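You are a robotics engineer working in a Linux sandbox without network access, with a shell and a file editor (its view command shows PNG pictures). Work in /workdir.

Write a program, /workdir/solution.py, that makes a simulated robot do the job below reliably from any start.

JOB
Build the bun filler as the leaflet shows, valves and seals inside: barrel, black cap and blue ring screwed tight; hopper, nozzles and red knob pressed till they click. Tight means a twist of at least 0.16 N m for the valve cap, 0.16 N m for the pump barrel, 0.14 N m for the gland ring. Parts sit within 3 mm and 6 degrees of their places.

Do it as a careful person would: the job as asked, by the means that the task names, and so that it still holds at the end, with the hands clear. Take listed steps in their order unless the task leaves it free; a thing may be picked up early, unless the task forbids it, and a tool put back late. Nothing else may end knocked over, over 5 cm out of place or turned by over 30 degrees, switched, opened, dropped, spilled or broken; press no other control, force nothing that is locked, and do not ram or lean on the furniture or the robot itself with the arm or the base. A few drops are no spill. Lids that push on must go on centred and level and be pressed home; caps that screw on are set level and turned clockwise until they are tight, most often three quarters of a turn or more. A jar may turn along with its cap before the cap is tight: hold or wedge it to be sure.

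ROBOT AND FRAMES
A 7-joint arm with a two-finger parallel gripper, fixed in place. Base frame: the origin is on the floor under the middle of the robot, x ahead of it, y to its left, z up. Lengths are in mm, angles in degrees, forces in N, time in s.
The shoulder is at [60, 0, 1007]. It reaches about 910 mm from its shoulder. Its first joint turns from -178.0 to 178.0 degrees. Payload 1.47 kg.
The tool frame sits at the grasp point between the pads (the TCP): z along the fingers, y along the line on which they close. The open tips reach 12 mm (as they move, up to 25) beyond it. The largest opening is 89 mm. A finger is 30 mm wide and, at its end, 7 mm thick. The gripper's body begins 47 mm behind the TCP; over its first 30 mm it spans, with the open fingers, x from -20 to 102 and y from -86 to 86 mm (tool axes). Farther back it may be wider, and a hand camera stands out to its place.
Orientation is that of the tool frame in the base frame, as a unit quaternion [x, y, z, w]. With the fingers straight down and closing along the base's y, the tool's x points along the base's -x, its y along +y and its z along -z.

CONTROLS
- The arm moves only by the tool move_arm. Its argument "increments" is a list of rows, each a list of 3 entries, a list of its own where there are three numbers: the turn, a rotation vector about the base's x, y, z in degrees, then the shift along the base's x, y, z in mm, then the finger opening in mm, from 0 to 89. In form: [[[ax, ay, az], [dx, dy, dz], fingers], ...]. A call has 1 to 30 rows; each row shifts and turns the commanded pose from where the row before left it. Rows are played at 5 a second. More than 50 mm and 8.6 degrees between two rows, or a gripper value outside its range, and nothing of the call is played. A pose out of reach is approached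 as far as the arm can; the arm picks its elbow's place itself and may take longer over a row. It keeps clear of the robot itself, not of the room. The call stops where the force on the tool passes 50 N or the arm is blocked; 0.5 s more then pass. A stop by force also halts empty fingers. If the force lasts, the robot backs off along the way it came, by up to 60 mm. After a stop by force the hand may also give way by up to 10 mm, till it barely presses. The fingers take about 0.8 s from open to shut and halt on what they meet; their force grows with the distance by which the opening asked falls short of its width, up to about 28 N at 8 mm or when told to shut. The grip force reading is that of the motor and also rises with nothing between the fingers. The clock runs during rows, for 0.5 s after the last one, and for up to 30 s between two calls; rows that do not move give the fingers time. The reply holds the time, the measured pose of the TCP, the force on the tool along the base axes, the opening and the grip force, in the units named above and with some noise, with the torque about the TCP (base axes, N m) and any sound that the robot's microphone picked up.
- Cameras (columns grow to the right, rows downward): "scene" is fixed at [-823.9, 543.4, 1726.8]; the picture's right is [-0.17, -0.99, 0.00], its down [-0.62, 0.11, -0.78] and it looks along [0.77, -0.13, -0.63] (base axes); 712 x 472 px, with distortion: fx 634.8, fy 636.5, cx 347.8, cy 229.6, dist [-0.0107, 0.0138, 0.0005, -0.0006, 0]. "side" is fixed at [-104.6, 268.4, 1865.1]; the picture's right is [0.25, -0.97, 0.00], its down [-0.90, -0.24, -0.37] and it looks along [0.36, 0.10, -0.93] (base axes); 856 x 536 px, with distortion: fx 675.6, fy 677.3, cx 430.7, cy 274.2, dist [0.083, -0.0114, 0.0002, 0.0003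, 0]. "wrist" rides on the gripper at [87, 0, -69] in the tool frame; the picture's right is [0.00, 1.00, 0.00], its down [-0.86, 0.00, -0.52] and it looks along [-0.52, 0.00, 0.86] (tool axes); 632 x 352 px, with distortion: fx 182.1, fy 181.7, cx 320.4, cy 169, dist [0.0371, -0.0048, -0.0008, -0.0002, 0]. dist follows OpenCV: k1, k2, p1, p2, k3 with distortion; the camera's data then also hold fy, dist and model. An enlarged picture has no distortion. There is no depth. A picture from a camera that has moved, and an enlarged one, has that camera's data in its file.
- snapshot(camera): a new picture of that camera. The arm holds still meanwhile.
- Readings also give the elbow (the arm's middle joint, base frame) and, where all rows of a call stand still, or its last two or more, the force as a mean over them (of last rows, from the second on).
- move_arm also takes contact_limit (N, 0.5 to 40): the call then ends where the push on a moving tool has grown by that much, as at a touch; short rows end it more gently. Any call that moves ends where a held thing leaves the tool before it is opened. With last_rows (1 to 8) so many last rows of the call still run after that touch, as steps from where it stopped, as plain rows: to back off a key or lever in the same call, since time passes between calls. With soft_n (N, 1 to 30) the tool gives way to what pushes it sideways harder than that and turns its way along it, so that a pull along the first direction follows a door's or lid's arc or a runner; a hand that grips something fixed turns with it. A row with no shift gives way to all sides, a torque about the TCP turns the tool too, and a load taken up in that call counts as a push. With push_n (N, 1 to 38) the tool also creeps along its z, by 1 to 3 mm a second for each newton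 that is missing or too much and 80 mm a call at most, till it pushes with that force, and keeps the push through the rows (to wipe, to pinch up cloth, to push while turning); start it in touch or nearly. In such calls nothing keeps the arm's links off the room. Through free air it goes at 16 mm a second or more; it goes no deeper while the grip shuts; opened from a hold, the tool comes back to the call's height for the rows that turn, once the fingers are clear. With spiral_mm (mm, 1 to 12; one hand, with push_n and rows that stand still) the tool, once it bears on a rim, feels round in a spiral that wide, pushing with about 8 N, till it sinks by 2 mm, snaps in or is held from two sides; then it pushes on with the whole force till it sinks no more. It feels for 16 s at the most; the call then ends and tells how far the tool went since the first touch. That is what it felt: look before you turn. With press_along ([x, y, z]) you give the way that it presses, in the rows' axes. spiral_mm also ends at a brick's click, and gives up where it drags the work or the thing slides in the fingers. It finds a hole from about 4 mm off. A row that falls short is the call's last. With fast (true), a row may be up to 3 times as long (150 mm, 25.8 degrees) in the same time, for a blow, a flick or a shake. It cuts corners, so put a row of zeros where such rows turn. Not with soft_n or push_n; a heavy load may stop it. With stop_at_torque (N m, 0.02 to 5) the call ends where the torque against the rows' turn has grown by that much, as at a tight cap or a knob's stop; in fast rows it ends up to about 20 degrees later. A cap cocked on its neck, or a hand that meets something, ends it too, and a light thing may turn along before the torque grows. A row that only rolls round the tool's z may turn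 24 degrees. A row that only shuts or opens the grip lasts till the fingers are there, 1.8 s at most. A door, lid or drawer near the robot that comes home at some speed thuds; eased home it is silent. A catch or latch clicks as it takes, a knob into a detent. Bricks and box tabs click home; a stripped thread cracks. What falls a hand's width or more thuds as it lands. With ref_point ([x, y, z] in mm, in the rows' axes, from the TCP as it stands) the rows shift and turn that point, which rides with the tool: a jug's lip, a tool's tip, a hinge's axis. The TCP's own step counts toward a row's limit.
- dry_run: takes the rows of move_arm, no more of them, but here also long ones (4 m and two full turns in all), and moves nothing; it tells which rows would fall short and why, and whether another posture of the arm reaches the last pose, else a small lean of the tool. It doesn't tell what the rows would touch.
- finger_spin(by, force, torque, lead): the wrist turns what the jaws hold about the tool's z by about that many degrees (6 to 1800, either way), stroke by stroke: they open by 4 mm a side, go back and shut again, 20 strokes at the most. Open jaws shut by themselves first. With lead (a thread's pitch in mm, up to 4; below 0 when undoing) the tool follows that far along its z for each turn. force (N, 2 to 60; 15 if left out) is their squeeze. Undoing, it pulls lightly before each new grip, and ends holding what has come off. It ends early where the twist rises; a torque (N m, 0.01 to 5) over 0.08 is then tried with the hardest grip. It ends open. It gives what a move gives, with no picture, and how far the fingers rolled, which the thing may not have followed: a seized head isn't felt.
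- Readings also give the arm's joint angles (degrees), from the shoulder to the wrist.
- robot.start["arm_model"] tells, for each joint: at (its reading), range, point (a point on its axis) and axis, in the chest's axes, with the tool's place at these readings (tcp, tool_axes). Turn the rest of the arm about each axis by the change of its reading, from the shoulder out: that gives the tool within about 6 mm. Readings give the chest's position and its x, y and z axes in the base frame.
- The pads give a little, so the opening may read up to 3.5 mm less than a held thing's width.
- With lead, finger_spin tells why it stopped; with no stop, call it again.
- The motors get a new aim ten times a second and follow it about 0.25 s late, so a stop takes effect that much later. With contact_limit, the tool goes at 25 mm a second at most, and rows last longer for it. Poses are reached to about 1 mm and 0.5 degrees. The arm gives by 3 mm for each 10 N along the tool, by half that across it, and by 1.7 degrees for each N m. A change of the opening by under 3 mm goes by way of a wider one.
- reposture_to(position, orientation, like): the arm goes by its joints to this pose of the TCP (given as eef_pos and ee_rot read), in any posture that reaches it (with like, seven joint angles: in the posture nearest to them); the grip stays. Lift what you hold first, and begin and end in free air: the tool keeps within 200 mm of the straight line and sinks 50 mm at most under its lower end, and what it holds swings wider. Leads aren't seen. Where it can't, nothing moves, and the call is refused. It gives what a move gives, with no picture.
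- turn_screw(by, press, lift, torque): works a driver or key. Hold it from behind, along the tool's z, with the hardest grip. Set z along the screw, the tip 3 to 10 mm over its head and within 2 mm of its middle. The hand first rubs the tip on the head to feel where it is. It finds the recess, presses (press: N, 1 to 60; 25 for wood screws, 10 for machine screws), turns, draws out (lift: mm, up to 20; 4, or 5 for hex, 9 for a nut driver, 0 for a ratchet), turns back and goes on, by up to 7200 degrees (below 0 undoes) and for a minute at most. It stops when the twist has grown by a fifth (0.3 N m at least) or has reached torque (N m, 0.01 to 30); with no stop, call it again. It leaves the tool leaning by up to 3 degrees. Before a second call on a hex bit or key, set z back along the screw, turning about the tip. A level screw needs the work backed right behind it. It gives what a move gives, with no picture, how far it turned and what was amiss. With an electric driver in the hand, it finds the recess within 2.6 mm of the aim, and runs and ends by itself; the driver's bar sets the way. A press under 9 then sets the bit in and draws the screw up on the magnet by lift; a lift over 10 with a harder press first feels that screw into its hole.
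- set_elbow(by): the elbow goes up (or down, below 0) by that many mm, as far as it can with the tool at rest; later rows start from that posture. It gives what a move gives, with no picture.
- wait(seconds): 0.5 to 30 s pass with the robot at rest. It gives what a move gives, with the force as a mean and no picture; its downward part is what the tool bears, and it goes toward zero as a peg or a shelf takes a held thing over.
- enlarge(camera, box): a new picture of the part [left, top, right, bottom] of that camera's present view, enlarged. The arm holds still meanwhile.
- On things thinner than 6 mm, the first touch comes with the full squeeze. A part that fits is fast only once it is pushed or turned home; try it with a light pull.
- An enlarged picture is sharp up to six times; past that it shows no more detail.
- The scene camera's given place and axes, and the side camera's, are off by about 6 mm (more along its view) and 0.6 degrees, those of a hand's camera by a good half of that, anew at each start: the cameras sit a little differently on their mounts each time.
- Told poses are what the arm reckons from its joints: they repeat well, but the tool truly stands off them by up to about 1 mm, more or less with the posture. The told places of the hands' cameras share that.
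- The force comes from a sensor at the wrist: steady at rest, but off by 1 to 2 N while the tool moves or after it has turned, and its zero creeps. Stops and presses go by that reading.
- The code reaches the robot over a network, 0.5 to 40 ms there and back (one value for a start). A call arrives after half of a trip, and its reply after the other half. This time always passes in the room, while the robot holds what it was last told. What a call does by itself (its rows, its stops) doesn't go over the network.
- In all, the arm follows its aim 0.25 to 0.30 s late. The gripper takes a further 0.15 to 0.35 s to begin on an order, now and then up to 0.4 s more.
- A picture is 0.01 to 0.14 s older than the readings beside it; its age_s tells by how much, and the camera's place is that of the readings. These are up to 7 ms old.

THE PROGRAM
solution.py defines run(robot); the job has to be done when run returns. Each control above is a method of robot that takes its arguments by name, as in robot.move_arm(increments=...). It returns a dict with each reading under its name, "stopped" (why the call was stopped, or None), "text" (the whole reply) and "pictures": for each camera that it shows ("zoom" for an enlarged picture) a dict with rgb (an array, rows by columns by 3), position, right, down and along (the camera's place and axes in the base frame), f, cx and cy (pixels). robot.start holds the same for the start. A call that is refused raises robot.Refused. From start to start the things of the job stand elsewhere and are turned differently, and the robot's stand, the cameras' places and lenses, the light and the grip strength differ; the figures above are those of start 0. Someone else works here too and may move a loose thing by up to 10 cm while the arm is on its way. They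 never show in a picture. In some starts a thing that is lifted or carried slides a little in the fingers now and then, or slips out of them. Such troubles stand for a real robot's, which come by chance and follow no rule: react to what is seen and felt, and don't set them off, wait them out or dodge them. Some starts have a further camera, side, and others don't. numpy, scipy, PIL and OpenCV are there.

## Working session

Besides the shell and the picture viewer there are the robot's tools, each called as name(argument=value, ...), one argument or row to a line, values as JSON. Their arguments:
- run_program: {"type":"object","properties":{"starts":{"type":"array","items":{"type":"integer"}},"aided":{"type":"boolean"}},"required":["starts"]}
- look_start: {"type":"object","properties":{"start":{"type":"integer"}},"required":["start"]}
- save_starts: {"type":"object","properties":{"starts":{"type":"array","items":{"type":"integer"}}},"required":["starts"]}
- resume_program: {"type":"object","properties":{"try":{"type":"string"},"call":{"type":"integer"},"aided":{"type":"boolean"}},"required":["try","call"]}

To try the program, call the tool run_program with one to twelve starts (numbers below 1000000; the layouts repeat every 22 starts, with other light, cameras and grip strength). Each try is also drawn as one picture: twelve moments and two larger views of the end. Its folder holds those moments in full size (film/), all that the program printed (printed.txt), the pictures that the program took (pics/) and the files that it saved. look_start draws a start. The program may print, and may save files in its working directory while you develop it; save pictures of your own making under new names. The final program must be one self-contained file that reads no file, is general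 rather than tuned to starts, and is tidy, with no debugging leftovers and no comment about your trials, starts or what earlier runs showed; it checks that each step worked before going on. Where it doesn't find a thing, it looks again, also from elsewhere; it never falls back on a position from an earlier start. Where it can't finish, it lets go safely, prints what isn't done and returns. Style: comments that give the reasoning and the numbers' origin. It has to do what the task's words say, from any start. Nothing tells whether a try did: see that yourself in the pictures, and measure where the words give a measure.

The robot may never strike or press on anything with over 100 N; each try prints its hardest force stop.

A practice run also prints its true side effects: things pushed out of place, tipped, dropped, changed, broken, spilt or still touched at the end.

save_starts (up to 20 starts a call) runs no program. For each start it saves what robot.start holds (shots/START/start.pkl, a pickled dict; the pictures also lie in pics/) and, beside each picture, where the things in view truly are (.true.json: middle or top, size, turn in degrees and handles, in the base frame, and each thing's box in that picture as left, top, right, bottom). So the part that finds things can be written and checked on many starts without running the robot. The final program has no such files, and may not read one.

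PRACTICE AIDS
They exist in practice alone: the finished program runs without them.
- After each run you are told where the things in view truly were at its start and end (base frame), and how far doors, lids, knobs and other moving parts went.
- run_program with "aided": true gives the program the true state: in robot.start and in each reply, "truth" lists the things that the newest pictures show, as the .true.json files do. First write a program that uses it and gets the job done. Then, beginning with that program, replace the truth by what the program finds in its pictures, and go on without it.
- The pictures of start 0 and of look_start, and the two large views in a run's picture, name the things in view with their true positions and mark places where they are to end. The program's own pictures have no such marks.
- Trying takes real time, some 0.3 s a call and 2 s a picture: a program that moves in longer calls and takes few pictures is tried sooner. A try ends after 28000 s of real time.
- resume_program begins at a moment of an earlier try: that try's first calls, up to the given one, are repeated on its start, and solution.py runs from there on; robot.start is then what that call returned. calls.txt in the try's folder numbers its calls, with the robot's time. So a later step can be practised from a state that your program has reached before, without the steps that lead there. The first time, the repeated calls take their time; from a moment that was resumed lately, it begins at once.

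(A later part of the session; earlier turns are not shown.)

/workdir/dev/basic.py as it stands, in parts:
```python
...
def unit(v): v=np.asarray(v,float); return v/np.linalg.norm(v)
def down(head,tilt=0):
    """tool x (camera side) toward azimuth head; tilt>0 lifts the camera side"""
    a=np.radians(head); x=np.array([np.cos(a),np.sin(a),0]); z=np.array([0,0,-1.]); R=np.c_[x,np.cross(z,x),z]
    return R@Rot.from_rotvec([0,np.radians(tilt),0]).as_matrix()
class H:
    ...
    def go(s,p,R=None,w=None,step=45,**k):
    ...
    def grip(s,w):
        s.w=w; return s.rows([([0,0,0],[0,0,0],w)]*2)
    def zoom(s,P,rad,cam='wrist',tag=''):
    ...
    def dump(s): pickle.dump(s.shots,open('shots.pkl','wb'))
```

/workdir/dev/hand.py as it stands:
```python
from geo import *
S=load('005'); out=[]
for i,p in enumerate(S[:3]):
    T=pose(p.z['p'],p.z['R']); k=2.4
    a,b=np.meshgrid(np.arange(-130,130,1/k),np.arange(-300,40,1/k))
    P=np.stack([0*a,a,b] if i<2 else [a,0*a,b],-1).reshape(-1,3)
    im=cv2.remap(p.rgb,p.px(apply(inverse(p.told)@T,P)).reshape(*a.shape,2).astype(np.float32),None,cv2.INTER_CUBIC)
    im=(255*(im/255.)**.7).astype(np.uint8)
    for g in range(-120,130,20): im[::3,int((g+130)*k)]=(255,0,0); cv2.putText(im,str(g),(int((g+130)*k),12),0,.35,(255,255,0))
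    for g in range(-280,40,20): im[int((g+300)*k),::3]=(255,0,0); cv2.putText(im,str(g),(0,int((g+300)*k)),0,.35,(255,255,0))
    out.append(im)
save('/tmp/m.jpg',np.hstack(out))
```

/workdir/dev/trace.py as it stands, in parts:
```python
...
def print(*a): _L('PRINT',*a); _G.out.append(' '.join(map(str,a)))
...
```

View /tmp/m.jpg

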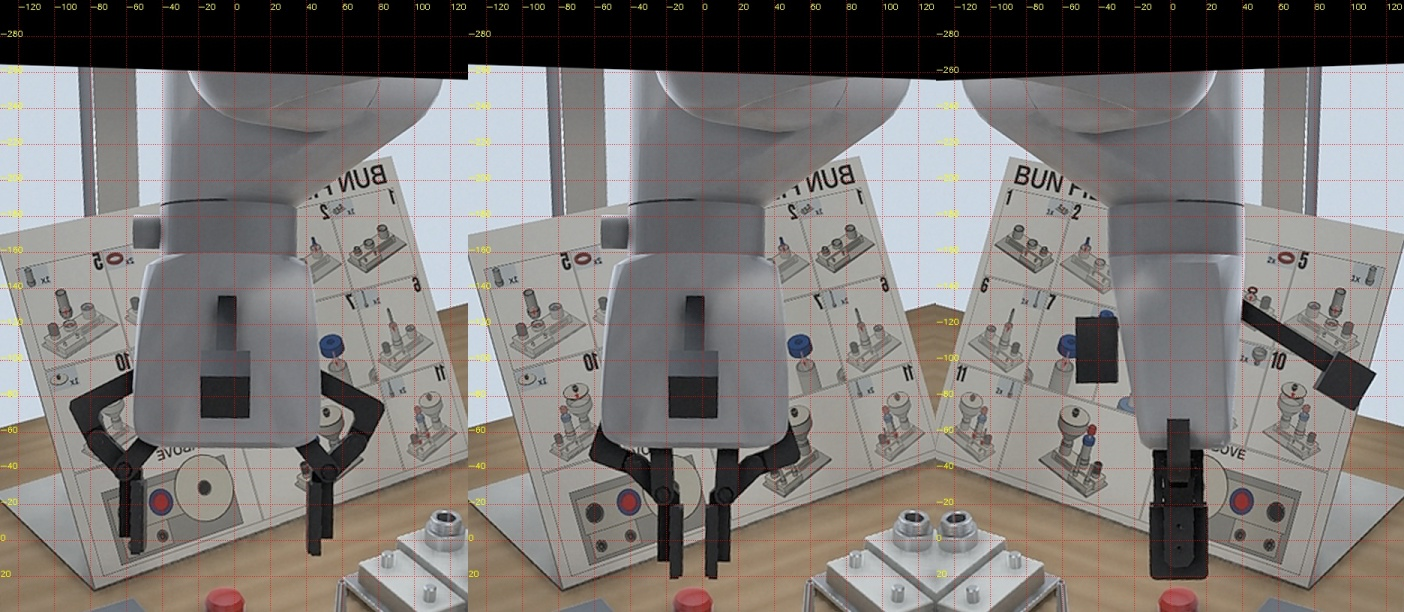

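```bash
cd /workdir && cat dev/basic.py > solution.py && cat >> solution.py <<'E'
def run(robot):
    h=H(robot)
    p=np.array([470,170,1080.]); h.last=robot.reposture_to(position=p.tolist(),orientation=list(Rot.from_matrix(down(20)).as_quat()),like=[20,0,0,100,0,100,0])
    e=robot.start['pictures']['scene']['position']; v=unit(e-p); z=unit(np.array([0,0,-1.])+v*v[2])
    for x in (-v,np.cross(v,z),-np.cross(v,z)):
        R=np.c_[x,np.cross(z,x),z]; h.go(p+z*100,R)
        h.grip(12); h.grip(12); h.zoom(p-z*0,135,'scene',tag='hand')
    h.dump()
E
./L 016_start8 425 540 | grep -v "fit#.* inspect" | head -120
```

```text
425 m 1 [400.3,290.2,983.3] F [-0.2,-0.2,-0.7] w 7.9 15.1
426 m 1 [400.3,290.2,981.2] F [-0.1,-0.5,-0.5] w 7.9 15.1
427 m 1 [400.2,289.9,979.0] F [-0.3,-0.3,-0.6] w 7.9 14.7
428 m 1 [400.0,289.9,976.9] F [-0.2,-0.3,-0.8] w 7.9 15.1
429 m 1 [400.0,289.7,975.3] F [-0.3,-0.3,-0.6] w 7.9 15.2
430 m 1 [400.4,290.6,972.9] F [-0.2,-0.4,-0.7] w 7.9 15.0
431 m 1 [400.0,289.9,970.9] F [-0.2,-0.5,-0.8] w 7.9 15.9
432 m 1 [399.9,290.2,969.2] F [-0.4,-0.7,-0.3] w 7.9 15.3
433 m 1 [399.9,290.0,967.4] F [-0.4,-0.5,-0.2] w 7.9 15.0
434 m 1 [399.8,289.8,964.9] F [-0.4,-0.6,-0.1] w 7.9 14.9
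435 m 1 [400.1,290.4,963.4] F [-0.3,-0.6,-0.5] w 7.9 15.2
436 m 1 [400.0,290.3,960.7] F [-0.5,-0.8,-0.1] w 7.9 14.8
437 m 1 [401.0,289.5,959.3] F [-0.2,-0.6,-0.4] w 7.9 14.8
438 m 1 [399.7,289.9,956.9] F [-0.2,-0.7,-0.1] w 7.9 15.4
439 m 1 [399.9,290.5,955.5] F [-0.2,-0.6,-0.4] w 7.9 15.8
440 m 1 [400.2,290.2,953.3] F [-0.1,-0.9,0.2] w 7.9 15.6
441 m 1 [400.6,290.4,953.0] F [0.1,-0.7,3.7] w 7.9 15.5
441  > lower short 48.3 off [0.4,0.4]
441 PRINT The piston stopped 48 mm short.
442 m 1 [401.0,290.0,953.3] F [1.2,0.8,3.0] w 7.9 15.1
443 m 1 [401.0,289.9,953.3] F [0.2,0.0,1.0] w 7.9 14.8
444 m 20 [400.6,290.0,1008.6] F [-0.3,-0.5,-0.8] w 7.9 15.2
445 m 2 cont=6 [400.1,290.2,1008.2] F [0.0,-0.1,-1.0] w 7.9 14.6
446   fit#141 check_hold piston pics [111] score 0.32 moved [0.2,-0.3,0.6] foot [390.8,280.8,887.3] tilt 0.4 ERR [10.2,9.6,20.4] true tilt 17
446   fit#142 check_hold piston pics [111] score 0.38 moved [0.4,-0.8,0.5] foot [390.7,279.6,887.2] tilt 0.9 ERR [10.4,9.0,20.3] true tilt 17
446   fit#143 check_hold piston pics [111] score 0.35 moved [2.2,1.5,1.0] foot [411.2,299.3,890.0] tilt 15.0 ERR [18.7,17.0,21.0] true tilt 17
446   fit#144 check_hold piston pics [111] score 0.49 moved [1.4,-0.3,-0.1] foot [373.4,262.8,890.8] tilt 16.2 ERR [5.0,4.0,21.4] true tilt 17
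446   fit#145 check_hold piston pics [111] score 0.39 moved [1.0,0.7,0.8] foot [423.5,309.5,894.7] tilt 23.0 ERR [24.5,22.1,22.9] true tilt 17
446   fit#146 check_hold piston pics [111] score 0.29 moved [1.1,0.4,-2.2] foot [357.8,251.4,896.8] tilt 27.0 ERR [-1.7,-0.8,23.1] true tilt 17
446   fit#147 check_hold piston pics [111] score 0.39 moved [-0.7,-2.0,0.6] foot [386.9,276.1,882.5] tilt 4.0 ERR [9.3,7.9,15.4] true tilt 17
446   fit#148 check_hold piston pics [111] score 0.40 moved [1.8,1.0,-1.2] foot [408.6,297.0,882.0] tilt 12.4 ERR [18.3,16.5,13.7] true tilt 17
446   fit#149 check_hold piston pics [111] score 0.62 moved [1.7,-0.5,-3.7] foot [375.7,263.9,881.6] tilt 14.1 ERR [5.3,3.9,12.9] true tilt 17
446   fit#150 check_hold piston pics [111] score 0.40 moved [1.2,0.7,0.6] foot [426.4,311.8,891.2] tilt 26.7 ERR [24.6,22.1,17.6] true tilt 17
446   fit#151 check_hold piston pics [111] score 0.33 moved [1.6,0.4,-1.5] foot [358.2,251.3,892.6] tilt 27.2 ERR [-1.2,-0.8,18.8] true tilt 17
446   fit#152 check_hold piston pics [111] score 0.34 moved [1.7,0.8,-1.6] foot [392.8,283.0,875.1] tilt 0.9 ERR [11.8,10.7,8.2] true tilt 17
446   fit#153 check_hold piston pics [111] score 0.43 moved [1.3,0.5,-0.6] foot [404.9,293.2,876.8] tilt 8.0 ERR [17.9,16.0,9.3] true tilt 17
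446   fit#154 check_hold piston pics [111] score 0.64 moved [0.5,-1.6,-1.0] foot [374.4,262.7,879.4] tilt 14.3 ERR [4.2,2.8,10.6] true tilt 17
446   fit#155 check_hold piston pics [111] score 0.38 moved [1.8,1.2,-1.4] foot [424.2,310.1,882.6] tilt 23.1 ERR [25.2,22.6,10.7] true tilt 17
446   fit#156 check_hold piston pics [111] score 0.35 moved [0.9,-0.3,0.4] foot [357.5,250.5,889.6] tilt 27.3 ERR [-1.9,-1.5,15.7] true tilt 17
446  > check_hold in hand [25.7,4.8,12.5] axis [-13.0,-2.5,1.5]
446   fit#157 line_up base pics [111] score 0.69 moved [-0.1,-0.1,0.0] foot [394.3,307.8,738.9] tilt 0.0 ERR [-0.0,-1.8,30.5] true tilt 0
447 m 5 cont=6 [394.4,283.9,1015.4] F [0.3,0.1,-1.3] w 7.9 15.2
448 m 1 [394.7,284.1,1013.3] F [0.3,0.1,-0.9] w 7.9 15.2
449 m 1 [394.6,284.0,1012.0] F [0.1,0.2,-1.0] w 7.9 15.5
450 m 1 [394.8,284.8,1009.6] F [0.4,-0.1,-1.0] w 7.9 15.4
451 m 1 [394.7,283.9,1007.8] F [0.4,0.2,-1.1] w 7.9 14.8
452 m 1 [394.5,283.7,1005.5] F [0.2,0.1,-1.1] w 7.9 15.4
453 m 1 [394.2,284.8,1003.3] F [0.0,0.0,-1.2] w 7.9 14.9
454 m 1 [394.9,284.5,1002.4] F [0.2,0.0,-0.9] w 7.9 15.5
455 m 1 [394.9,283.4,999.7] F [0.0,-0.1,-1.3] w 7.9 15.8
456 m 1 [394.3,284.0,997.8] F [-0.1,0.0,-1.1] w 7.9 15.2
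457 m 1 [394.2,284.3,995.9] F [0.0,0.2,-1.2] w 7.9 14.9
458 m 1 [394.3,284.2,994.2] F [0.2,0.2,-1.0] w 7.9 15.7
459 m 1 [394.2,284.1,991.7] F [0.2,0.2,-1.1] w 7.9 15.5
460 m 1 [394.1,284.3,989.8] F [0.1,0.3,-1.2] w 7.9 15.9
461 m 1 [395.0,283.8,987.4] F [0.2,0.2,-1.1] w 7.9 15.6
462 m 1 [395.0,284.7,985.3] F [0.0,0.1,-1.1] w 7.9 15.9
463 m 1 [394.9,284.2,984.0] F [0.1,0.3,-0.9] w 7.9 15.3
464 m 1 [394.1,284.8,981.4] F [0.1,0.1,-1.3] w 7.9 15.5
465 m 1 [394.5,283.4,979.9] F [0.0,0.2,-1.2] w 7.9 15.4
466 m 1 [395.0,284.6,977.2] F [0.1,0.3,-1.1] w 7.9 15.2
467 m 1 [394.4,283.3,975.7] F [0.0,0.1,-1.1] w 7.9 15.1
468 m 1 [393.9,284.4,973.8] F [0.2,0.0,-1.2] w 7.9 15.4
469 m 1 [394.9,283.7,971.2] F [0.1,0.0,-1.1] w 7.9 15.4
470 m 1 [394.8,284.6,969.7] F [0.3,0.3,-1.2] w 7.9 14.9
471 m 1 [394.7,284.2,968.0] F [-0.1,0.3,-1.2] w 7.9 15.2
472 m 1 [394.7,284.7,965.3] F [-0.4,-0.2,-1.3] w 7.9 15.6
473 m 1 [394.1,283.8,963.7] F [-0.4,0.0,-1.0] w 7.9 15.5
474 m 1 [394.5,284.6,961.7] F [0.0,-0.3,-1.0] w 7.9 15.8
475 m 1 [394.4,284.5,959.7] F [-0.2,-0.1,-0.8] w 7.9 15.2
476 m 1 [394.9,284.0,957.9] F [-0.6,0.1,-1.1] w 7.9 15.1
477 m 1 [395.0,284.1,956.6] F [0.0,0.1,0.5] w 7.9 15.1
478 m 1 [394.9,284.6,956.3] F [1.4,1.0,3.3] w 7.9 16.0
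478  > lower short 39.1 off [0.3,0.4]
479 m 5 push=8 spir=4 [393.3,285.3,952.7] F [2.6,2.1,6.1] w 7.9 15.4 !! the tool went since the first touch: [-1.5,0.8,-3.7]
479  > lower short 35.5 off [0.0,0.0]
479 PRINT The piston stopped 35 mm short.
480 m 1 [392.6,284.9,953.2] F [1.3,0.9,3.3] w 7.9 15.8
481 m 1 [392.8,284.6,953.3] F [1.4,1.3,2.3] w 7.9 15.7
482 m 1 [392.1,284.9,953.6] F [1.2,0.4,1.0] w 7.9 15.7
483 m 24 [391.9,284.4,1021.9] F [0.4,0.1,-1.2] w 7.9 15.5
484 m 3 cont=6 [394.5,284.4,1020.5] F [0.1,-0.2,-1.0] w 7.9 14.6
485   fit#158 check_hold piston pics [112] score 0.31 moved [-0.3,-0.0,0.4] foot [389.3,281.6,887.1] tilt 0.7 ERR [13.7,8.3,7.2] true tilt 17
485   fit#159 check_hold piston pics [112] score 0.39 moved [1.4,1.5,-1.6] foot [395.7,286.9,885.3] tilt 4.8 ERR [15.4,9.8,5.2] true tilt 17
485   fit#160 check_hold piston pics [112] score 0.37 moved [0.5,0.1,-0.8] foot [410.7,298.8,888.9] tilt 14.0 ERR [22.7,15.5,7.2] true tilt 17
485   fit#161 check_hold piston pics [112] score 0.44 moved [-0.7,0.8,-0.7] foot [370.4,267.7,888.7] tilt 12.7 ERR [5.1,2.2,7.3] true tilt 17
485   fit#162 check_hold piston pics [112] score 0.38 moved [1.7,0.2,-0.4] foot [430.7,313.3,897.5] tilt 26.3 ERR [32.5,22.7,11.2] true tilt 17
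485   fit#163 check_hold piston pics [112] score 0.27 moved [0.4,1.6,-2.3] foot [355.8,254.5,893.9] tilt 22.1 ERR [-2.1,-4.4,9.5] true tilt 17
485   fit#164 check_hold piston pics [112] score 0.40 moved [1.0,1.3,-3.0] foot [393.2,284.9,878.8] tilt 2.3 ERR [15.0,9.7,-1.1] true tilt 17
485   fit#165 check_hold piston pics [112] score 0.38 moved [0.6,0.2,-1.3] foot [407.9,296.5,882.5] tilt 10.6 ERR [22.8,15.5,1.6] true tilt 17
485   fit#166 check_hold piston pics [112] score 0.46 moved [-1.5,0.3,-1.4] foot [368.3,265.8,883.4] tilt 14.4 ERR [4.4,1.6,1.6] true tilt 17
485   fit#167 check_hold piston pics [112] score 0.34 moved [0.6,-0.1,-3.3] foot [426.2,311.3,888.0] tilt 22.7 ERR [31.4,22.4,3.3] true tilt 17
485   fit#168 check_hold piston pics [112] score 0.33 moved [-0.2,1.3,-1.4] foot [353.5,252.8,890.8] tilt 24.3 ERR [-2.7,-4.8,5.4] true tilt 17
485   fit#169 check_hold piston pics [112] score 0.43 moved [0.1,0.6,-1.4] foot [393.6,285.3,875.5] tilt 3.9 ERR [14.0,9.0,-4.5] true tilt 17
485   fit#170 check_hold piston pics [112] score 0.37 moved [0.2,-0.1,0.2] foot [409.1,297.3,879.4] tilt 12.4 ERR [22.4,15.3,-1.9] true tilt 17
485   fit#171 check_hold piston pics [112] score 0.36 moved [-1.2,0.1,0.2] foot [371.8,267.0,879.2] tilt 11.2 ERR [4.6,1.4,-1.8] true tilt 17
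485   fit#172 check_hold piston pics [112] score 0.34 moved [-0.7,-1.1,-0.0] foot [426.6,311.4,887.1] tilt 24.6 ERR [30.1,21.4,1.5] true tilt 17
485   fit#173 check_hold piston pics [112] score 0.39 moved [-1.0,0.8,-1.7] foot [356.0,255.5,883.6] tilt 19.8 ERR [-3.5,-5.3,0.0] true tilt 17
485  > check_hold in hand [-0.2,3.0,21.9] axis [1.3,-1.7,0.0]
485   fit#174 line_up base pics [112] score 0.71 moved [0.1,0.0,0.0] foot [394.4,307.9,738.9] tilt 0.0 ERR [0.1,-1.7,30.5] true tilt 0
486 m 5 cont=6 [388.8,278.4,1023.4] F [0.3,0.3,-1.4] w 7.9 14.9
487 m 1 [389.0,278.7,1021.1] F [0.2,0.3,-1.3] w 7.9 14.9
488 m 1 [389.1,278.6,1019.4] F [0.3,0.2,-1.2] w 7.9 15.0
489 m 1 [388.2,279.2,1017.4] F [0.3,0.3,-1.4] w 7.9 15.0
490 m 1 [388.7,279.4,1016.9] F [0.4,0.4,2.9] w 7.9 15.5
490  > lower short 92.7 off [-0.0,0.4]
491 m 5 push=8 spir=4 [385.4,282.3,1014.9] F [1.7,-0.8,6.9] w 7.9 15.6 !! the tool went since the first touch: [-3.2,2.9,-2.0]
491  > lower short 90.7 off [0.0,0.0]
491 PRINT The piston stopped 91 mm short.
492 m 1 [385.1,282.4,1015.1] F [1.7,-0.5,3.3] w 7.9 15.3
493 m 1 [384.9,282.4,1015.1] F [1.5,-0.6,2.2] w 7.9 15.6
494 m 1 [384.9,282.1,1015.1] F [1.0,-0.5,0.3] w 7.9 14.9
495 m 6 [384.3,282.4,1028.5] F [0.3,0.1,-1.5] w 7.9 15.4
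495 PRINT At the piston: the piston doesn't go in.
497 m 9 [580.8,79.5,1061.3] F [0.3,0.4,-1.6] w 7.9 14.8
498 m 30 cont=6 [580.4,79.8,910.2] F [-0.1,-0.3,-1.0] w 7.9 15.2
499 m 8 cont=6 [580.5,79.9,882.2] F [0.2,0.2,-1.1] w 7.9 15.6
500   fit#175 check_hold piston pics [113] score 0.64 moved [-2.2,0.2,0.7] foot [578.0,78.0,741.8] tilt 2.3 ERR [1.0,-1.6,0.8] true tilt 2
500  > check_hold in hand [-3.5,1.3,21.2] axis [2.5,-0.7,0.0]
501 m 3 cont=6 [577.6,79.7,883.9] F [0.1,0.0,-1.2] w 7.9 15.3
```

run_program(
  starts=[4],
  aided=true,
)

```text
start 4: the program ran to its end; ended at 20 s after 13 calls; force stops 0; side effects: none; picture: runs/017_start4/film.png
truly, at the start (base frame, mm): bun filler base middle [438.0, 506.0, 776.0], turned -40.0 degrees; poppet valve middle [622.0, 315.0, 766.0], turned 29.0 degrees; sealing ring middle [88.0, 588.0, 758.0], turned -41.0 degrees; poppet valve middle [759.0, 264.0, 766.0], turned -36.0 degrees; sealing ring middle [148.0, 535.0, 758.0], turned -41.0 degrees; pump piston middle [666.0, 305.0, 810.0], turned -45.0 degrees; hopper lid middle [219.0, 600.0, 764.0], turned -41.0 degrees; filling nozzle middle [454.0, 224.0, 785.0], turned 35.0 degrees; filling nozzle middle [392.0, 376.0, 777.0], turned 138.0 degrees; valve cap middle [616.0, 155.0, 763.0], turned 124.0 degrees; pump barrel middle [317.0, 423.0, 785.0], turned -136.0 degrees; gland ring middle [721.0, 99.0, 748.0], turned -129.0 degrees; plunger knob middle [626.0, 382.0, 760.0], turned -46.0 degrees; custard hopper middle [241.0, 802.0, 795.0], turned -10.0 degrees
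truly, at the end (base frame, mm): bun filler base middle [438.0, 506.0, 776.0], turned -40.0 degrees; poppet valve middle [622.0, 315.0, 766.0], turned 29.0 degrees; sealing ring middle [88.0, 588.0, 758.0], turned -41.0 degrees; poppet valve middle [759.0, 264.0, 766.0], turned -36.0 degrees; sealing ring middle [148.0, 535.0, 758.0], turned -41.0 degrees; pump piston middle [666.0, 305.0, 810.0], turned -45.0 degrees; hopper lid middle [219.0, 600.0, 764.0], turned -41.0 degrees; filling nozzle middle [454.0, 224.0, 785.0], turned 35.0 degrees; filling nozzle middle [392.0, 376.0, 777.0], turned 138.0 degrees; valve cap middle [616.0, 155.0, 763.0], turned 124.0 degrees; pump barrel middle [317.0, 423.0, 785.0], turned -136.0 degrees; gland ring middle [721.0, 99.0, 748.0], turned -129.0 degrees; plunger knob middle [626.0, 382.0, 760.0], turned -46.0 degrees; custard hopper middle [241.0, 802.0, 795.0], turned -10.0 degrees; grey fittings board middle [603.0, 256.0, 749.0], turned -45.0 degrees
```

```bash
cd /workdir/dev && sed -e "s/load('005')/load('017')/; s/if i<2 else/if i<1 else/; s/np.arange(-300,40,1\/k)/np.arange(-300,40,1\/k)/" hand.py > /tmp/hand2.py && cp /tmp/hand2.py hand2.py && python hand2.py && python -c "
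import cv2; im=cv2.imread('/tmp/m.jpg')[200:]; cv2.imwrite('/tmp/m.jpg',cv2.resize(im,None,fx=.75,fy=.75,interpolation=cv2.INTER_AREA))"; cd ..; ./L 016_start8 385 424 | grep -v "fit#.* inspect" | head -42;  ./L 016_start8 501 545 | grep -v "fit#.* inspect" | cut -c1-150| head -70
```

```text
385 m 7 [390.7,281.4,913.1] F [0.4,-0.7,0.3] w 50.9 0.0
387 m 9 [464.9,207.2,1005.8] F [-0.2,0.1,-0.2] w 50.9 0.0
391 m 7 [326.5,367.1,1004.5] F [-0.2,0.0,-0.1] w 50.9 0.1
393   DONE 5 [0.2,-0.7,0.3]
393 ==== STEP 6 piston
395 m 10 [496.9,99.1,987.3] F [-0.4,0.1,-0.2] w 50.9 0.1
399 m 7 [492.3,-110.9,986.9] F [-0.1,0.2,-0.2] w 50.9 0.1
401  > to_seat p0 g[0.0,0.0,118.9] c0.0 take [-1.0,427.0,866.0,0.0,-0.0,-0.0] o28 c0.3 put [41.0,434.0,902.0,-0.0,0.0,0.0] o28 c0.6 cpu 1.3
403 m 5 [486.9,-5.3,912.1] F [-0.1,0.5,-0.5] w 28.1 0.0
404 m 2 cont=6 [486.7,-5.8,911.1] F [-0.1,0.0,-0.1] w 28.1 0.0
405   fit#106 take piston pics [107] score 0.59 moved [0.2,0.1,-0.1] foot [487.2,-5.6,747.4] tilt 0.1 ERR [-0.1,-1.2,0.5] true tilt 0
406 m 12 cont=6 [487.1,-5.6,866.7] F [0.1,0.1,0.1] w 28.1 0.1
407 m 2 [487.1,-5.5,866.7] F [0.0,0.4,0.1] w 12.0 25.2
408 m 6 cont=10 [487.3,-6.1,892.4] F [-0.3,0.0,-0.2] w 11.5 1.7
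410 m 11 [389.8,282.5,1016.6] F [0.7,-0.6,-0.1] w 8.4 15.9
411   fit#107 check_hold piston pics [108] score 0.27 moved [-0.4,-0.3,0.8] foot [389.5,283.2,898.3] tilt 1.0 ERR [-10.0,10.5,25.4] true tilt 15
411   fit#108 check_hold piston pics [108] score 0.31 moved [1.0,1.5,-1.8] foot [397.3,290.1,896.3] tilt 8.3 ERR [-8.6,12.3,22.8] true tilt 15
411   fit#109 check_hold piston pics [108] score 0.37 moved [1.0,0.9,-0.2] foot [407.1,297.2,899.6] tilt 12.8 ERR [-2.8,16.7,25.1] true tilt 15
411   fit#110 check_hold piston pics [108] score 0.24 moved [0.7,1.6,-0.3] foot [376.3,274.2,898.7] tilt 8.8 ERR [-14.7,7.4,25.1] true tilt 15
411   fit#111 check_hold piston pics [108] score 0.28 moved [1.3,1.1,-1.0] foot [424.7,312.1,906.9] tilt 27.3 ERR [3.5,22.0,27.0] true tilt 15
411   fit#112 check_hold piston pics [108] score 0.16 moved [1.4,1.2,-0.8] foot [357.1,255.9,906.9] tilt 26.9 ERR [-20.0,1.8,27.2] true tilt 15
411   fit#113 check_hold piston pics [108] score 0.26 moved [2.9,2.6,-2.2] foot [395.2,287.4,890.3] tilt 3.2 ERR [-6.7,13.4,17.3] true tilt 15
411   fit#114 check_hold piston pics [108] score 0.38 moved [-1.0,-1.0,2.0] foot [406.3,296.2,897.1] tilt 14.2 ERR [-4.7,14.8,22.3] true tilt 15
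411   fit#115 check_hold piston pics [108] score 0.27 moved [0.6,1.6,-0.6] foot [376.0,274.3,893.4] tilt 8.9 ERR [-14.9,7.4,19.7] true tilt 15
411   fit#116 check_hold piston pics [108] score 0.31 moved [0.7,0.5,0.8] foot [424.7,312.2,904.1] tilt 28.2 ERR [2.9,21.4,23.8] true tilt 15
411   fit#117 check_hold piston pics [108] score 0.15 moved [-0.5,-0.5,0.4] foot [355.9,254.5,902.7] tilt 26.2 ERR [-21.9,0.2,23.4] true tilt 15
411   fit#118 check_hold piston pics [108] score 0.27 moved [2.1,1.9,-0.5] foot [395.1,288.2,887.1] tilt 4.7 ERR [-7.5,12.7,14.0] true tilt 15
411   fit#119 check_hold piston pics [108] score 0.33 moved [0.2,-0.3,-0.1] foot [402.6,293.3,888.8] tilt 8.5 ERR [-3.5,15.5,15.3] true tilt 15
411   fit#120 check_hold piston pics [108] score 0.20 moved [0.5,0.7,0.3] foot [373.3,270.0,890.0] tilt 12.7 ERR [-14.9,6.5,15.6] true tilt 15
411   fit#121 check_hold piston pics [108] score 0.25 moved [-1.2,-1.1,1.9] foot [423.3,311.2,900.7] tilt 29.0 ERR [1.0,19.8,19.9] true tilt 15
411   fit#122 check_hold piston pics [108] score 0.18 moved [-1.1,-0.8,0.2] foot [353.8,251.6,899.0] tilt 29.1 ERR [-22.5,-0.1,18.2] true tilt 15
411  > check_hold in hand [21.5,0.6,0.7] axis [-14.0,-0.4,1.7]
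412   fit#123 hover base pics [109] score 0.64 moved [0.3,0.1,0.0] foot [394.3,308.1,738.9] tilt 0.0 ERR [0.0,-1.5,30.5] true tilt 0
413 m 5 cont=6 [396.4,287.0,1008.0] F [-0.3,-0.8,-0.6] w 7.9 15.8
414   fit#124 check_hold piston pics [110] score 0.19 moved [0.5,0.3,-0.0] foot [391.5,282.5,886.6] tilt 1.5 ERR [-1.2,14.0,21.7] true tilt 16
414   fit#125 check_hold piston pics [110] score 0.28 moved [2.0,1.7,-2.2] foot [396.0,287.2,884.7] tilt 5.6 ERR [0.2,15.4,19.5] true tilt 16
414   fit#126 check_hold piston pics [110] score 0.34 moved [0.7,0.3,-1.5] foot [407.2,295.6,886.8] tilt 12.7 ERR [5.3,19.3,20.3] true tilt 16
414   fit#127 check_hold piston pics [110] score 0.22 moved [1.3,1.0,-2.5] foot [372.8,266.4,887.8] tilt 14.8 ERR [-6.7,9.4,20.9] true tilt 16
414   fit#128 check_hold piston pics [110] score 0.27 moved [-0.3,-0.7,1.6] foot [422.1,308.0,896.0] tilt 24.4 ERR [10.9,24.0,25.5] true tilt 16
414   fit#129 check_hold piston pics [110] score 0.16 moved [2.0,2.2,-4.4] foot [359.7,256.5,892.8] tilt 23.9 ERR [-12.2,5.3,22.5] true tilt 16
414   fit#130 check_hold piston pics [110] score 0.28 moved [1.0,1.0,-1.7] foot [394.0,285.6,880.1] tilt 4.3 ERR [-0.7,14.7,15.0] true tilt 16
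414   fit#131 check_hold piston pics [110] score 0.32 moved [0.9,0.8,0.4] foot [406.8,296.0,883.5] tilt 12.2 ERR [5.4,19.8,17.2] true tilt 16
501 m 3 cont=6 [577.6,79.7,883.9] F [0.1,0.0,-1.2] w 7.9 15.3
502 m 1 [577.6,79.3,882.2] F [0.1,-0.2,-1.1] w 7.9 15.7
503 m 1 [577.6,79.3,882.0] F [0.1,0.0,-1.0] w 7.9 15.6
504 m 1 [577.6,79.6,881.0] F [0.0,0.0,-0.2] w 7.9 14.8
505 m 1 [577.6,79.1,881.0] F [0.2,0.3,1.7] w 7.9 15.3
505  > lower short 3.9 off [-0.0,-0.2]
506 m 2 [577.3,78.9,880.1] F [0.3,-0.1,0.0] w 28.3 0.1
507 m 7 [576.6,78.8,924.7] F [0.1,-0.1,-0.3] w 28.3 0.0
507  > recover None
509 m 5 [560.0,-30.9,978.3] F [0.2,-0.2,0.0] w 28.3 0.0
513 m 7 [527.8,179.5,976.9] F [0.1,-0.1,-0.1] w 28.3 0.1
515  > to_seat p0 g[0.0,0.0,118.9] c0.0 take [9.0,525.0,859.0,0.0,-0.0,-0.0] o28 c0.0 put [40.0,434.0,902.0,-0.0,0.0,0.0] o28 c0.6
517 m 5 [578.9,79.2,911.9] F [0.2,0.0,0.0] w 28.3 0.1
518 m 4 cont=6 [579.0,80.3,904.0] F [-0.1,-0.2,0.2] w 28.3 0.0
519   fit#178 take piston pics [118] score 0.63 moved [-0.3,0.0,-0.1] foot [578.6,79.8,739.6] tilt 0.1 ERR [0.2,-0.8,-0.3] true tilt 0
520 m 12 cont=6 [577.6,80.3,858.1] F [-0.1,-0.1,0.0] w 28.3 0.2
521 m 1 [577.7,80.3,858.4] F [0.0,-0.1,-0.1] w 28.3 0.1
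522 m 1 [578.2,79.0,859.7] F [-0.2,-0.2,0.0] w 28.3 0.3
523 m 1 [578.9,79.8,858.5] F [0.0,0.0,0.0] w 28.3 0.1
524 m 2 [578.8,79.9,858.4] F [-0.2,0.1,0.0] w 12.0 27.8
525 m 6 cont=10 [578.4,79.6,883.4] F [-0.1,0.0,-1.2] w 11.5 28.1
527 m 11 [389.7,281.8,1016.1] F [0.3,-0.2,-0.9] w 11.5 28.1
528   fit#179 check_hold piston pics [119] score 0.54 moved [0.5,0.4,-0.3] foot [392.6,284.8,897.2] tilt 3.6 ERR [0.7,-0.8,13.2] true tilt 0
528  > check_hold in hand [4.1,-0.4,0.1] axis [-3.6,0.4,0.1]
529   fit#180 hover base pics [120] score 0.67 moved [0.0,0.3,0.0] foot [394.4,308.2,738.9] tilt 0.0 ERR [0.1,-1.4,30.5] true tilt 0
530 m 5 cont=6 [393.2,285.1,1006.5] F [-0.2,-0.1,-1.0] w 11.5 27.6
531   fit#181 check_hold piston pics [121] score 0.52 moved [0.1,-0.0,0.2] foot [391.5,282.4,887.8] tilt 0.2 ERR [1.0,-0.4,12.9] true tilt 4
531  > check_hold in hand [4.2,-0.5,-0.1] axis [-3.7,0.6,0.1]
531   fit#182 line_up base pics [121] score 0.67 moved [-0.2,-0.3,0.0] foot [394.2,307.9,738.9] tilt 0.0 ERR [-0.1,-1.7,30.5] true tilt 0
532 m 4 cont=6 [393.1,285.7,1004.9] F [-0.2,0.1,0.3] w 11.5 27.6 !! TOUCH
532 PRINT At the piston: the arm stopped on its way (TOUCH
534 m 9 [580.2,79.2,1039.3] F [-0.2,0.3,-1.4] w 11.5 27.2
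535 m 30 cont=6 [580.0,79.4,892.1] F [-0.1,-0.1,-0.8] w 11.5 27.5
536 m 4 cont=6 [580.1,79.5,883.4] F [-0.1,0.0,-1.3] w 11.5 28.1
537   fit#183 check_hold piston pics [122] score 0.46 moved [-0.1,-0.2,-0.3] foot [584.0,80.5,763.9] tilt 3.8 ERR [0.8,-1.5,12.9] true tilt 0
537  > check_hold in hand [4.2,-0.2,0.1] axis [-3.7,0.5,0.1]
538 m 7 cont=6 [582.7,81.2,871.9] F [0.4,0.0,0.1] w 11.5 27.8 !! TOUCH
538 PRINT At the piston: the arm stopped on its way (TOUCH
540 m 5 [578.9,79.7,1009.8] F [0.1,-0.1,-1.0] w 11.5 27.8
541 m 28 cont=6 [579.3,79.5,882.3] F [0.0,-0.1,-1.1] w 11.5 27.7
542   fit#184 check_hold piston pics [123] score 0.47 moved [0.6,0.0,-1.3] foot [583.4,80.1,761.7] tilt 3.2 ERR [0.8,-1.5,11.8] true tilt 0
542  > check_hold in hand [4.0,-0.1,1.5] axis [-3.0,0.4,0.0]
543 m 6 cont=6 [581.1,81.0,871.8] F [0.1,0.0,-0.2] w 11.5 27.6 !! TOUCH
543 PRINT At the piston: the arm stopped on its way (TOUCH
545 m 5 [579.4,79.5,1010.7] F [0.0,0.1,-1.1] w 11.5 27.8
```

View /tmp/m.jpg

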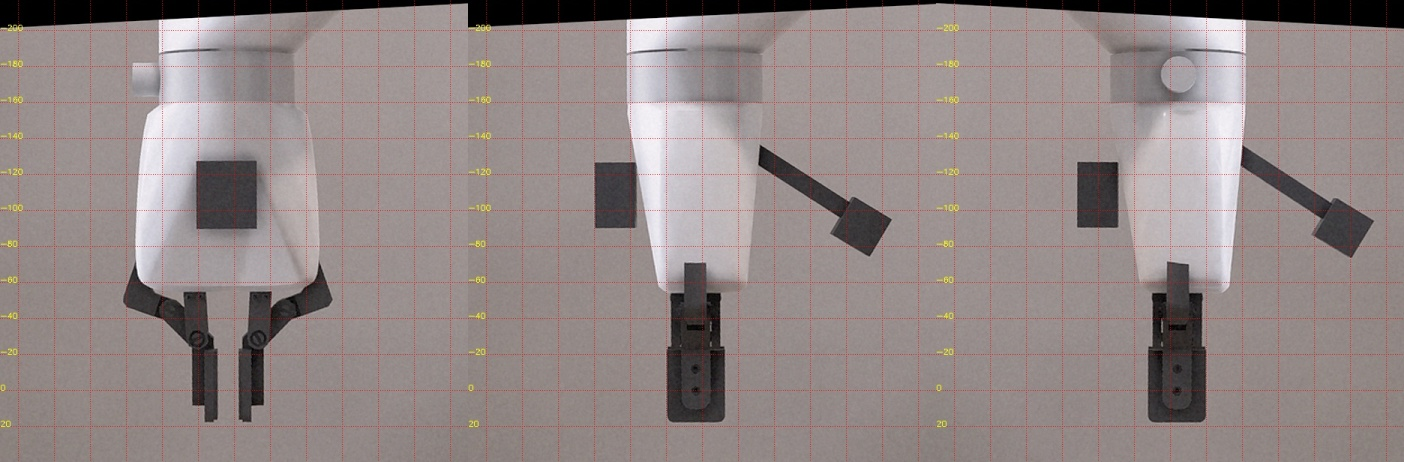

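```bash
cd /workdir && cat > /tmp/t2.py <<'E'
import re,glob
for d in sorted(glob.glob('/workdir/runs/016_*')):
    print('##',d[-8:]); seen=set(); n=0; out=[]
    for l in open(d+'/log.txt'):
        m=re.match(r'\s*(\d+).*check_hold (.*) pics \[(\d+)\] score ([\d.]+).*tilt ([\d.]+) ERR (\[.*\]) true tilt (\d+)',l)
        if m and m[3] not in seen:
            seen.add(m[3]); e=eval(m[6]); n+=1
            if abs(e[2])>2.2 or max(map(abs,e[:2]))>2.5 or abs(float(m[5])-int(m[7]))>2.5: out.append(f'{m[1]} {m[2]} p{m[3]} s{m[4]} t{m[5]}/{m[7]} {e}')
        if 'heard' in l and 'snap' not in l: out.append(l[:12]+l[l.index('!!'):].strip()[:60])
        if 'slipped' in l or "isn't where" in l: out.append(l.strip())
    print(n); print('\n'.join(out[:14]))
E
python /tmp/t2.py; for r in 0 6 8 12; do tail -5 runs/016_start$r/printed.txt | cut -c1-300; done
```

```text
## 6_start0
2

## 6_start1
55

## _start11
48
 697 1035.1 !! heard: pop
753 nozzle p178 s0.66 t0.8/2 [1.4, 3.0, -2.1]
767 nozzle p179 s0.59 t2.7/0 [-3.0, -0.6, -1.7]
806 nozzle p188 s0.66 t0.4/2 [1.2, 2.6, -2.8]
815 nozzle p189 s0.63 t0.3/3 [1.1, 1.6, -0.9]
871 nozzle p199 s0.66 t0.6/2 [1.8, 2.7, -2.0]
922 1382.1 PRINT The nozzle isn't where it was; looking for it.
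996 nozzle p224 s0.39 t0.7/1 [0.5, -0.9, 20.1]
1003 nozzle p226 s0.49 t5.3/5 [0.4, 1.1, 5.1]
1036 nozzle p235 s0.64 t2.5/3 [-0.8, -1.8, -2.4]
1098 nozzle p249 s0.62 t4.0/1 [-1.7, -2.4, -1.0]
## _start12
20
336 barrel p90 s0.38 t93.0/91 [-1.2, -1.4, 6.6]
## 6_start3
37
404 piston p108 s0.69 t0.4/0 [1.3, 0.5, 2.4]
487 blue ring p120 s0.76 t0.0/1 [1.6, 1.4, 2.3]
649 lid p156 s0.83 t0.8/0 [1.1, 1.3, 2.6]
703 nozzle p170 s0.72 t1.0/1 [1.2, 2.6, -0.4]
714 nozzle p171 s0.72 t0.8/2 [2.0, 3.7, -0.6]
726 nozzle p172 s0.73 t0.6/2 [1.8, 3.5, -1.2]
740 nozzle p173 s0.63 t4.3/0 [-1.2, -0.6, -1.7]
783 nozzle p182 s0.73 t0.7/2 [1.8, 3.1, -0.6]
795 nozzle p183 s0.73 t0.5/3 [2.0, 3.2, -0.8]
## 6_start4
62
285 seal p78 s0.44 t2.5/6 [1.6, -0.1, 0.5]
288 seal p80 s0.47 t0.8/8 [1.8, -0.2, 1.4]
454 blue ring p114 s0.59 t0.7/2 [1.2, -0.3, 2.5]
619 lid p150 s0.76 t1.1/0 [0.6, 0.2, 2.5]
622 lid p152 s0.75 t0.2/1 [1.3, -0.4, 2.9]
711 nozzle p167 s0.41 t3.1/0 [-0.6, -2.1, -0.3]
844 nozzle p189 s0.41 t3.0/0 [-0.5, -2.7, -0.3]
976 nozzle p211 s0.44 t2.7/0 [0.1, -2.8, 0.1]
1108 nozzle p233 s0.41 t2.7/1 [-0.5, -2.9, -0.2]
1171 nozzle p244 s0.43 t2.3/0 [-0.6, -2.7, -0.4]
## 6_start6
15
495  731.4 PRINT The blue ring isn't where it was; looking for it.
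## 6_start8
27
411 piston p108 s0.27 t1.0/15 [-10.0, 10.5, 25.4]
414 piston p110 s0.19 t1.5/16 [-1.2, 14.0, 21.7]
446 piston p111 s0.32 t0.4/17 [10.2, 9.6, 20.4]
485 piston p112 s0.31 t0.7/17 [13.7, 8.3, 7.2]
528 piston p119 s0.54 t3.6/0 [0.7, -0.8, 13.2]
531 piston p121 s0.52 t0.2/4 [1.0, -0.4, 12.9]
537 piston p122 s0.46 t3.8/0 [0.8, -1.5, 12.9]
542 piston p123 s0.47 t3.2/0 [0.8, -1.5, 11.8]
547 piston p124 s0.47 t2.7/0 [1.1, -1.6, 11.4]
552 piston p125 s0.47 t2.0/0 [1.3, -1.3, 12.4]
557 piston p126 s0.47 t2.0/1 [0.9, -1.6, 11.8]
562 piston p127 s0.45 t3.2/0 [0.9, -1.3, 14.7]
567 piston p128 s0.44 t5.3/2 [0.4, -0.6, 13.0]
2 lines; Not done: outlet valve, black cap, hopper seal, barrel seal, barrel, piston, blue ring, red knob, hopper, lid, first nozzle, second nozzle.
10 lines; Not done: blue ring, red knob, hopper, lid, first nozzle, second nozzle.
13 lines; Not done: piston, blue ring, red knob, hopper, lid, first nozzle, second nozzle.
10 lines; Not done: hopper, lid, first nozzle, second nozzle.
```

```bash
cd /workdir && ./L 016_start11 680 713 | grep -v "fit#.* inspect" | cut -c1-160; echo; ./L 016_start11 900 925 | grep -v "fit#.* inspect" | cut -c1-160;  ./L 016_start11 990 997 | grep -v "fit#" | cut -c1-160
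```

```text
680 m 1 [263.3,491.5,790.5] F [-0.1,0.0,0.2] w 42.0 0.0
681 m 2 [263.2,491.5,790.5] F [-0.1,0.2,0.5] w 25.6 24.1
682 m 6 cont=10 [263.5,491.9,816.2] F [0.0,0.0,-1.0] w 25.6 24.8
684 m 9 [412.3,418.4,992.0] F [0.2,-0.4,-0.8] w 25.6 24.6
685   fit#154 check_hold lid pics [162] score 0.78 moved [-0.2,0.5,-0.2] foot [412.2,418.4,949.8] tilt 1.2 ERR [-0.1,0.1,0.9] true tilt 1
685  > check_hold in hand [0.3,-0.4,0.1] axis [0.8,-0.1,0.0]
686   fit#155 hover base pics [163] score 0.58 moved [0.2,0.1,0.0] foot [439.8,356.1,739.8] tilt 0.0 ERR [0.4,-0.5,56.9] true tilt 0
687 m 8 cont=6 [412.0,417.5,967.2] F [-0.3,0.5,-0.9] w 25.6 24.7
688   fit#156 check_hold lid pics [164] score 0.79 moved [-0.1,0.1,0.0] foot [411.7,418.6,925.5] tilt 0.3 ERR [0.3,-0.1,1.6] true tilt 1
688  > check_hold in hand [0.2,-0.5,0.1] axis [0.8,-0.2,-0.0]
688   fit#157 line_up base pics [164] score 0.58 moved [-0.1,-0.1,0.0] foot [439.7,356.0,739.8] tilt 0.0 ERR [0.3,-0.6,56.9] true tilt 0
689 m 4 cont=6 [412.5,418.2,963.4] F [0.8,-0.5,-0.7] w 25.6 24.9
690 m 1 [412.5,416.9,960.6] F [0.0,-0.1,-0.4] w 25.6 24.0
691 m 1 [412.9,417.9,959.6] F [0.2,-0.4,-0.6] w 25.6 24.0
692 m 1 [413.1,417.6,956.8] F [0.6,-0.5,-0.4] w 25.6 24.4
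693 m 1 [413.3,417.7,955.7] F [0.5,-0.3,-0.7] w 25.6 23.8
694 m 1 [412.2,417.3,953.9] F [1.3,0.6,0.3] w 25.6 24.7
695 m 1 [412.7,418.0,952.4] F [1.2,0.6,2.2] w 25.6 24.4
696 m 1 [413.1,418.1,951.2] F [2.4,2.8,2.9] w 25.6 24.4
697 m 1 [412.8,417.4,949.5] F [1.8,0.7,1.9] w 25.6 24.9 !! heard: pop
698 m 1 [412.7,417.9,947.2] F [2.6,0.6,2.5] w 25.6 24.5 !! heard: snap
698  > lower short -0.6 off [0.0,0.3]
699 m 1 [412.7,417.9,946.6] F [0.9,-0.5,4.1] w 25.6 24.2
700 m 1 [412.7,418.0,946.3] F [0.3,-1.1,6.2] w 25.6 24.3
701 m 1 [412.7,418.0,946.3] F [0.0,-1.7,7.9] w 25.6 23.7
701  > lower short 7.1 off [0.0,0.1]
702 m 1 [412.7,418.0,946.3] F [0.9,-0.6,4.9] w 25.6 24.0
703 m 1 [412.7,417.9,946.4] F [1.3,0.3,1.4] w 25.6 24.6
703  > press True
704 m 2 [412.4,417.7,946.1] F [0.6,-0.5,0.3] w 41.6 0.2
705 m 7 [412.1,417.1,990.9] F [0.8,-0.4,0.0] w 41.6 0.1
707 m 6 [470.8,323.2,1095.1] F [0.7,-0.5,0.2] w 41.6 0.1
711 m 7 [308.6,459.3,1093.6] F [0.8,-0.5,0.0] w 41.6 0.0
713   DONE 10 [0.5,0.9,0.3]
713 ==== STEP 11 first nozzle

900 m 1 [424.9,291.4,816.9] F [4.3,1.8,6.0] w 12.8 25.4
901 m 1 [424.9,291.5,817.1] F [3.8,1.5,3.6] w 12.8 25.2
902 m 1 [424.9,291.5,817.2] F [4.6,2.4,1.1] w 12.8 24.9
903 m 1 [424.9,291.5,817.2] F [4.4,2.3,1.3] w 12.8 25.3
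904 m 1 [424.9,291.5,817.2] F [4.6,2.2,1.2] w 12.8 24.7
905 m 1 [424.8,291.6,817.4] F [5.3,3.0,-0.6] w 12.8 24.4
906 m 1 [424.6,291.7,817.7] F [5.6,3.8,-2.5] w 12.8 24.9
907 m 1 [424.6,292.0,817.9] F [5.5,3.7,-2.4] w 12.8 24.8
908 m 1 [424.6,291.6,819.1] F [5.0,4.1,-2.5] w 12.8 24.7
909 m 1 [423.4,290.5,820.3] F [3.9,1.6,-1.3] w 12.8 24.7
910 m 1 [423.7,290.6,820.4] F [0.4,-0.7,2.4] w 12.8 24.4
911 m 1 [423.9,290.7,820.4] F [-2.5,-3.9,7.1] w 12.8 24.4
911  > lower short 3.2 off [-1.0,-0.8]
912 m 1 [423.9,290.6,820.3] F [-0.1,-1.1,2.4] w 12.8 24.1
912  > resists_pull False
912  > press False
913 m 2 [423.9,290.7,819.2] F [0.0,-0.1,0.0] w 28.3 0.1
914 m 7 [423.3,289.7,864.8] F [0.0,-0.4,-0.2] w 28.3 0.0
916 m 24 [408.9,287.0,1000.9] F [0.8,-0.5,0.3] w 28.3 0.2
920 m 6 [537.4,256.8,976.8] F [1.0,-0.1,0.0] w 28.3 0.0
922 PRINT The nozzle isn't where it was; looking for it.
924 m 3 [538.0,256.5,977.0] F [0.7,-0.1,-0.1] w 28.3 0.0
990 m 12 cont=6 [280.3,502.1,795.0] F [-0.3,0.0,0.0] w 28.8 0.0
991 m 1 [280.6,502.0,794.0] F [-0.8,-0.1,-0.3] w 28.8 0.0
992 m 2 [280.6,501.8,793.8] F [-0.3,0.1,0.1] w 12.8 22.9
993 m 6 cont=10 [280.5,501.7,819.0] F [0.2,0.2,-0.5] w 10.1 16.4
995 m 29 [432.1,306.2,996.7] F [-0.4,0.1,-0.7] w 10.1 15.7
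996  > check_hold in hand [3.1,-1.5,12.0] axis [-3.1,1.0,0.1]
```

```bash
cd /workdir && ./L 016_start12 605 640 | cut -c1-190; python dev/fits.py 016_start12 $(grep -E "check_hold hopper|take hopper" runs/016_start12/log.txt | head -2 | sed -E 's/.*fit#([0-9]+).*/\1/')
```

```text
606 m 6 [442.5,327.0,1088.0] F [-0.1,0.8,-0.8] w 47.9 0.1
610 m 7 [273.8,455.7,1088.3] F [0.3,0.6,-0.2] w 47.9 0.0
612   fit#144 inspect base pics [141,142,143,144] score 0.65 moved [-0.3,-0.3,0.0] foot [379.6,385.0,738.5] tilt 0.0 ERR [-0.7,0.4,47.7] true tilt 0
612   fit#145 inspect red knob pics [141,143] score 0.74 moved [-0.1,0.1,-0.4] foot [353.5,385.3,898.1] tilt 0.4 ERR [-0.8,0.8,-1.7] true tilt 0
612   fit#146 inspect red knob pics [141,143] score 0.74 moved [-0.1,0.1,-0.4] foot [353.5,385.3,898.1] tilt 0.4 ERR [-0.8,0.8,-1.7] true tilt 0
612   fit#147 inspect red knob pics [141,143] score 0.74 moved [-0.1,0.2,-3.4] foot [353.5,385.3,898.1] tilt 0.4 ERR [-0.8,0.8,-1.7] true tilt 0
612   fit#148 inspect red knob pics [141,143] score 0.74 moved [-0.1,0.2,-6.4] foot [353.5,385.3,898.1] tilt 0.4 ERR [-0.8,0.8,-1.7] true tilt 0
612   fit#149 inspect red knob pics [141,143] score 0.74 moved [-0.1,0.2,-9.4] foot [353.5,385.3,898.1] tilt 0.5 ERR [-0.8,0.8,-1.7] true tilt 0
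612   DONE 8 [0.7,-0.4,0.4]
612 ==== STEP 9 hopper
614 m 10 [162.3,697.6,938.7] F [-0.9,-0.5,0.7] w 47.9 0.1
618 m 7 [-48.0,697.5,939.0] F [-1.2,-0.6,0.0] w 47.9 0.2
620   fit#150 inspect hopper pics [145,147] score 0.60 moved [0.2,-0.2,0.6] foot [81.1,732.0,753.7] tilt 62.7 ERR [-1.3,0.9,-0.4] true tilt 63
620   fit#151 inspect hopper pics [145,147] score 0.10 moved [-1.8,-2.3,2.5] foot [31.8,812.9,810.0] tilt 122.1 ERR [-3.3,-1.1,1.5] true tilt 63
620  > to_seat None
620  > aside p68 g[-18.1,0.0,19.6] c17.3 take [89.0,740.0,779.0,31.0,3.0,-5.0] o61 c0.3 put [65.0,679.0,781.0,-114.0,-5.0,2.0] o61 c0.8 cpu 1.6
622 m 7 [78.4,712.0,911.6] F [-2.1,-0.6,0.6] w 60.8 0.1
623 m 21 cont=6 [78.1,736.0,823.6] F [0.1,0.1,-0.1] w 60.8 0.1
624   fit#152 take hopper pics [149] score 0.63 moved [0.0,0.1,-0.0] foot [81.1,732.0,753.7] tilt 62.7 ERR [-1.3,1.0,-0.4] true tilt 63
625 m 12 cont=6 [76.4,740.2,778.8] F [0.1,0.1,0.1] w 60.8 0.0
626 m 2 [76.3,740.3,778.9] F [0.3,0.0,0.3] w 43.9 23.8
627 m 6 cont=10 [76.4,740.5,804.1] F [0.2,-0.4,-0.6] w 43.9 23.1
629 m 27 [351.1,613.6,929.9] F [2.1,0.9,-3.2] w 43.9 23.6
630 m 28 cont=6 [350.5,613.6,858.7] F [0.1,-0.4,-2.5] w 43.9 23.3 !! TOUCH
630 PRINT At the hopper: the arm stopped on its way (TOUCH
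632 m 25 [74.1,738.5,930.7] F [-2.0,-1.1,-2.3] w 43.9 23.0
633 m 28 cont=6 [73.5,739.2,867.2] F [0.1,-0.1,-2.7] w 43.6 22.9 !! TOUCH
633 PRINT At the hopper: the arm stopped on its way (TOUCH
635 m 4 [74.1,737.6,930.8] F [0.0,-0.1,-2.7] w 43.6 23.6
636 m 28 cont=6 [74.3,738.6,865.2] F [0.3,0.5,-1.7] w 43.6 22.9 !! TOUCH
636 PRINT At the hopper: the arm stopped on its way (TOUCH
638 m 4 [73.9,738.0,931.9] F [0.1,0.0,-2.9] w 43.6 23.2
639 m 28 cont=6 [74.0,738.3,863.6] F [-0.2,-0.3,-2.2] w 43.6 23.1 !! TOUCH
639 PRINT At the hopper: the arm stopped on its way (TOUCH
```

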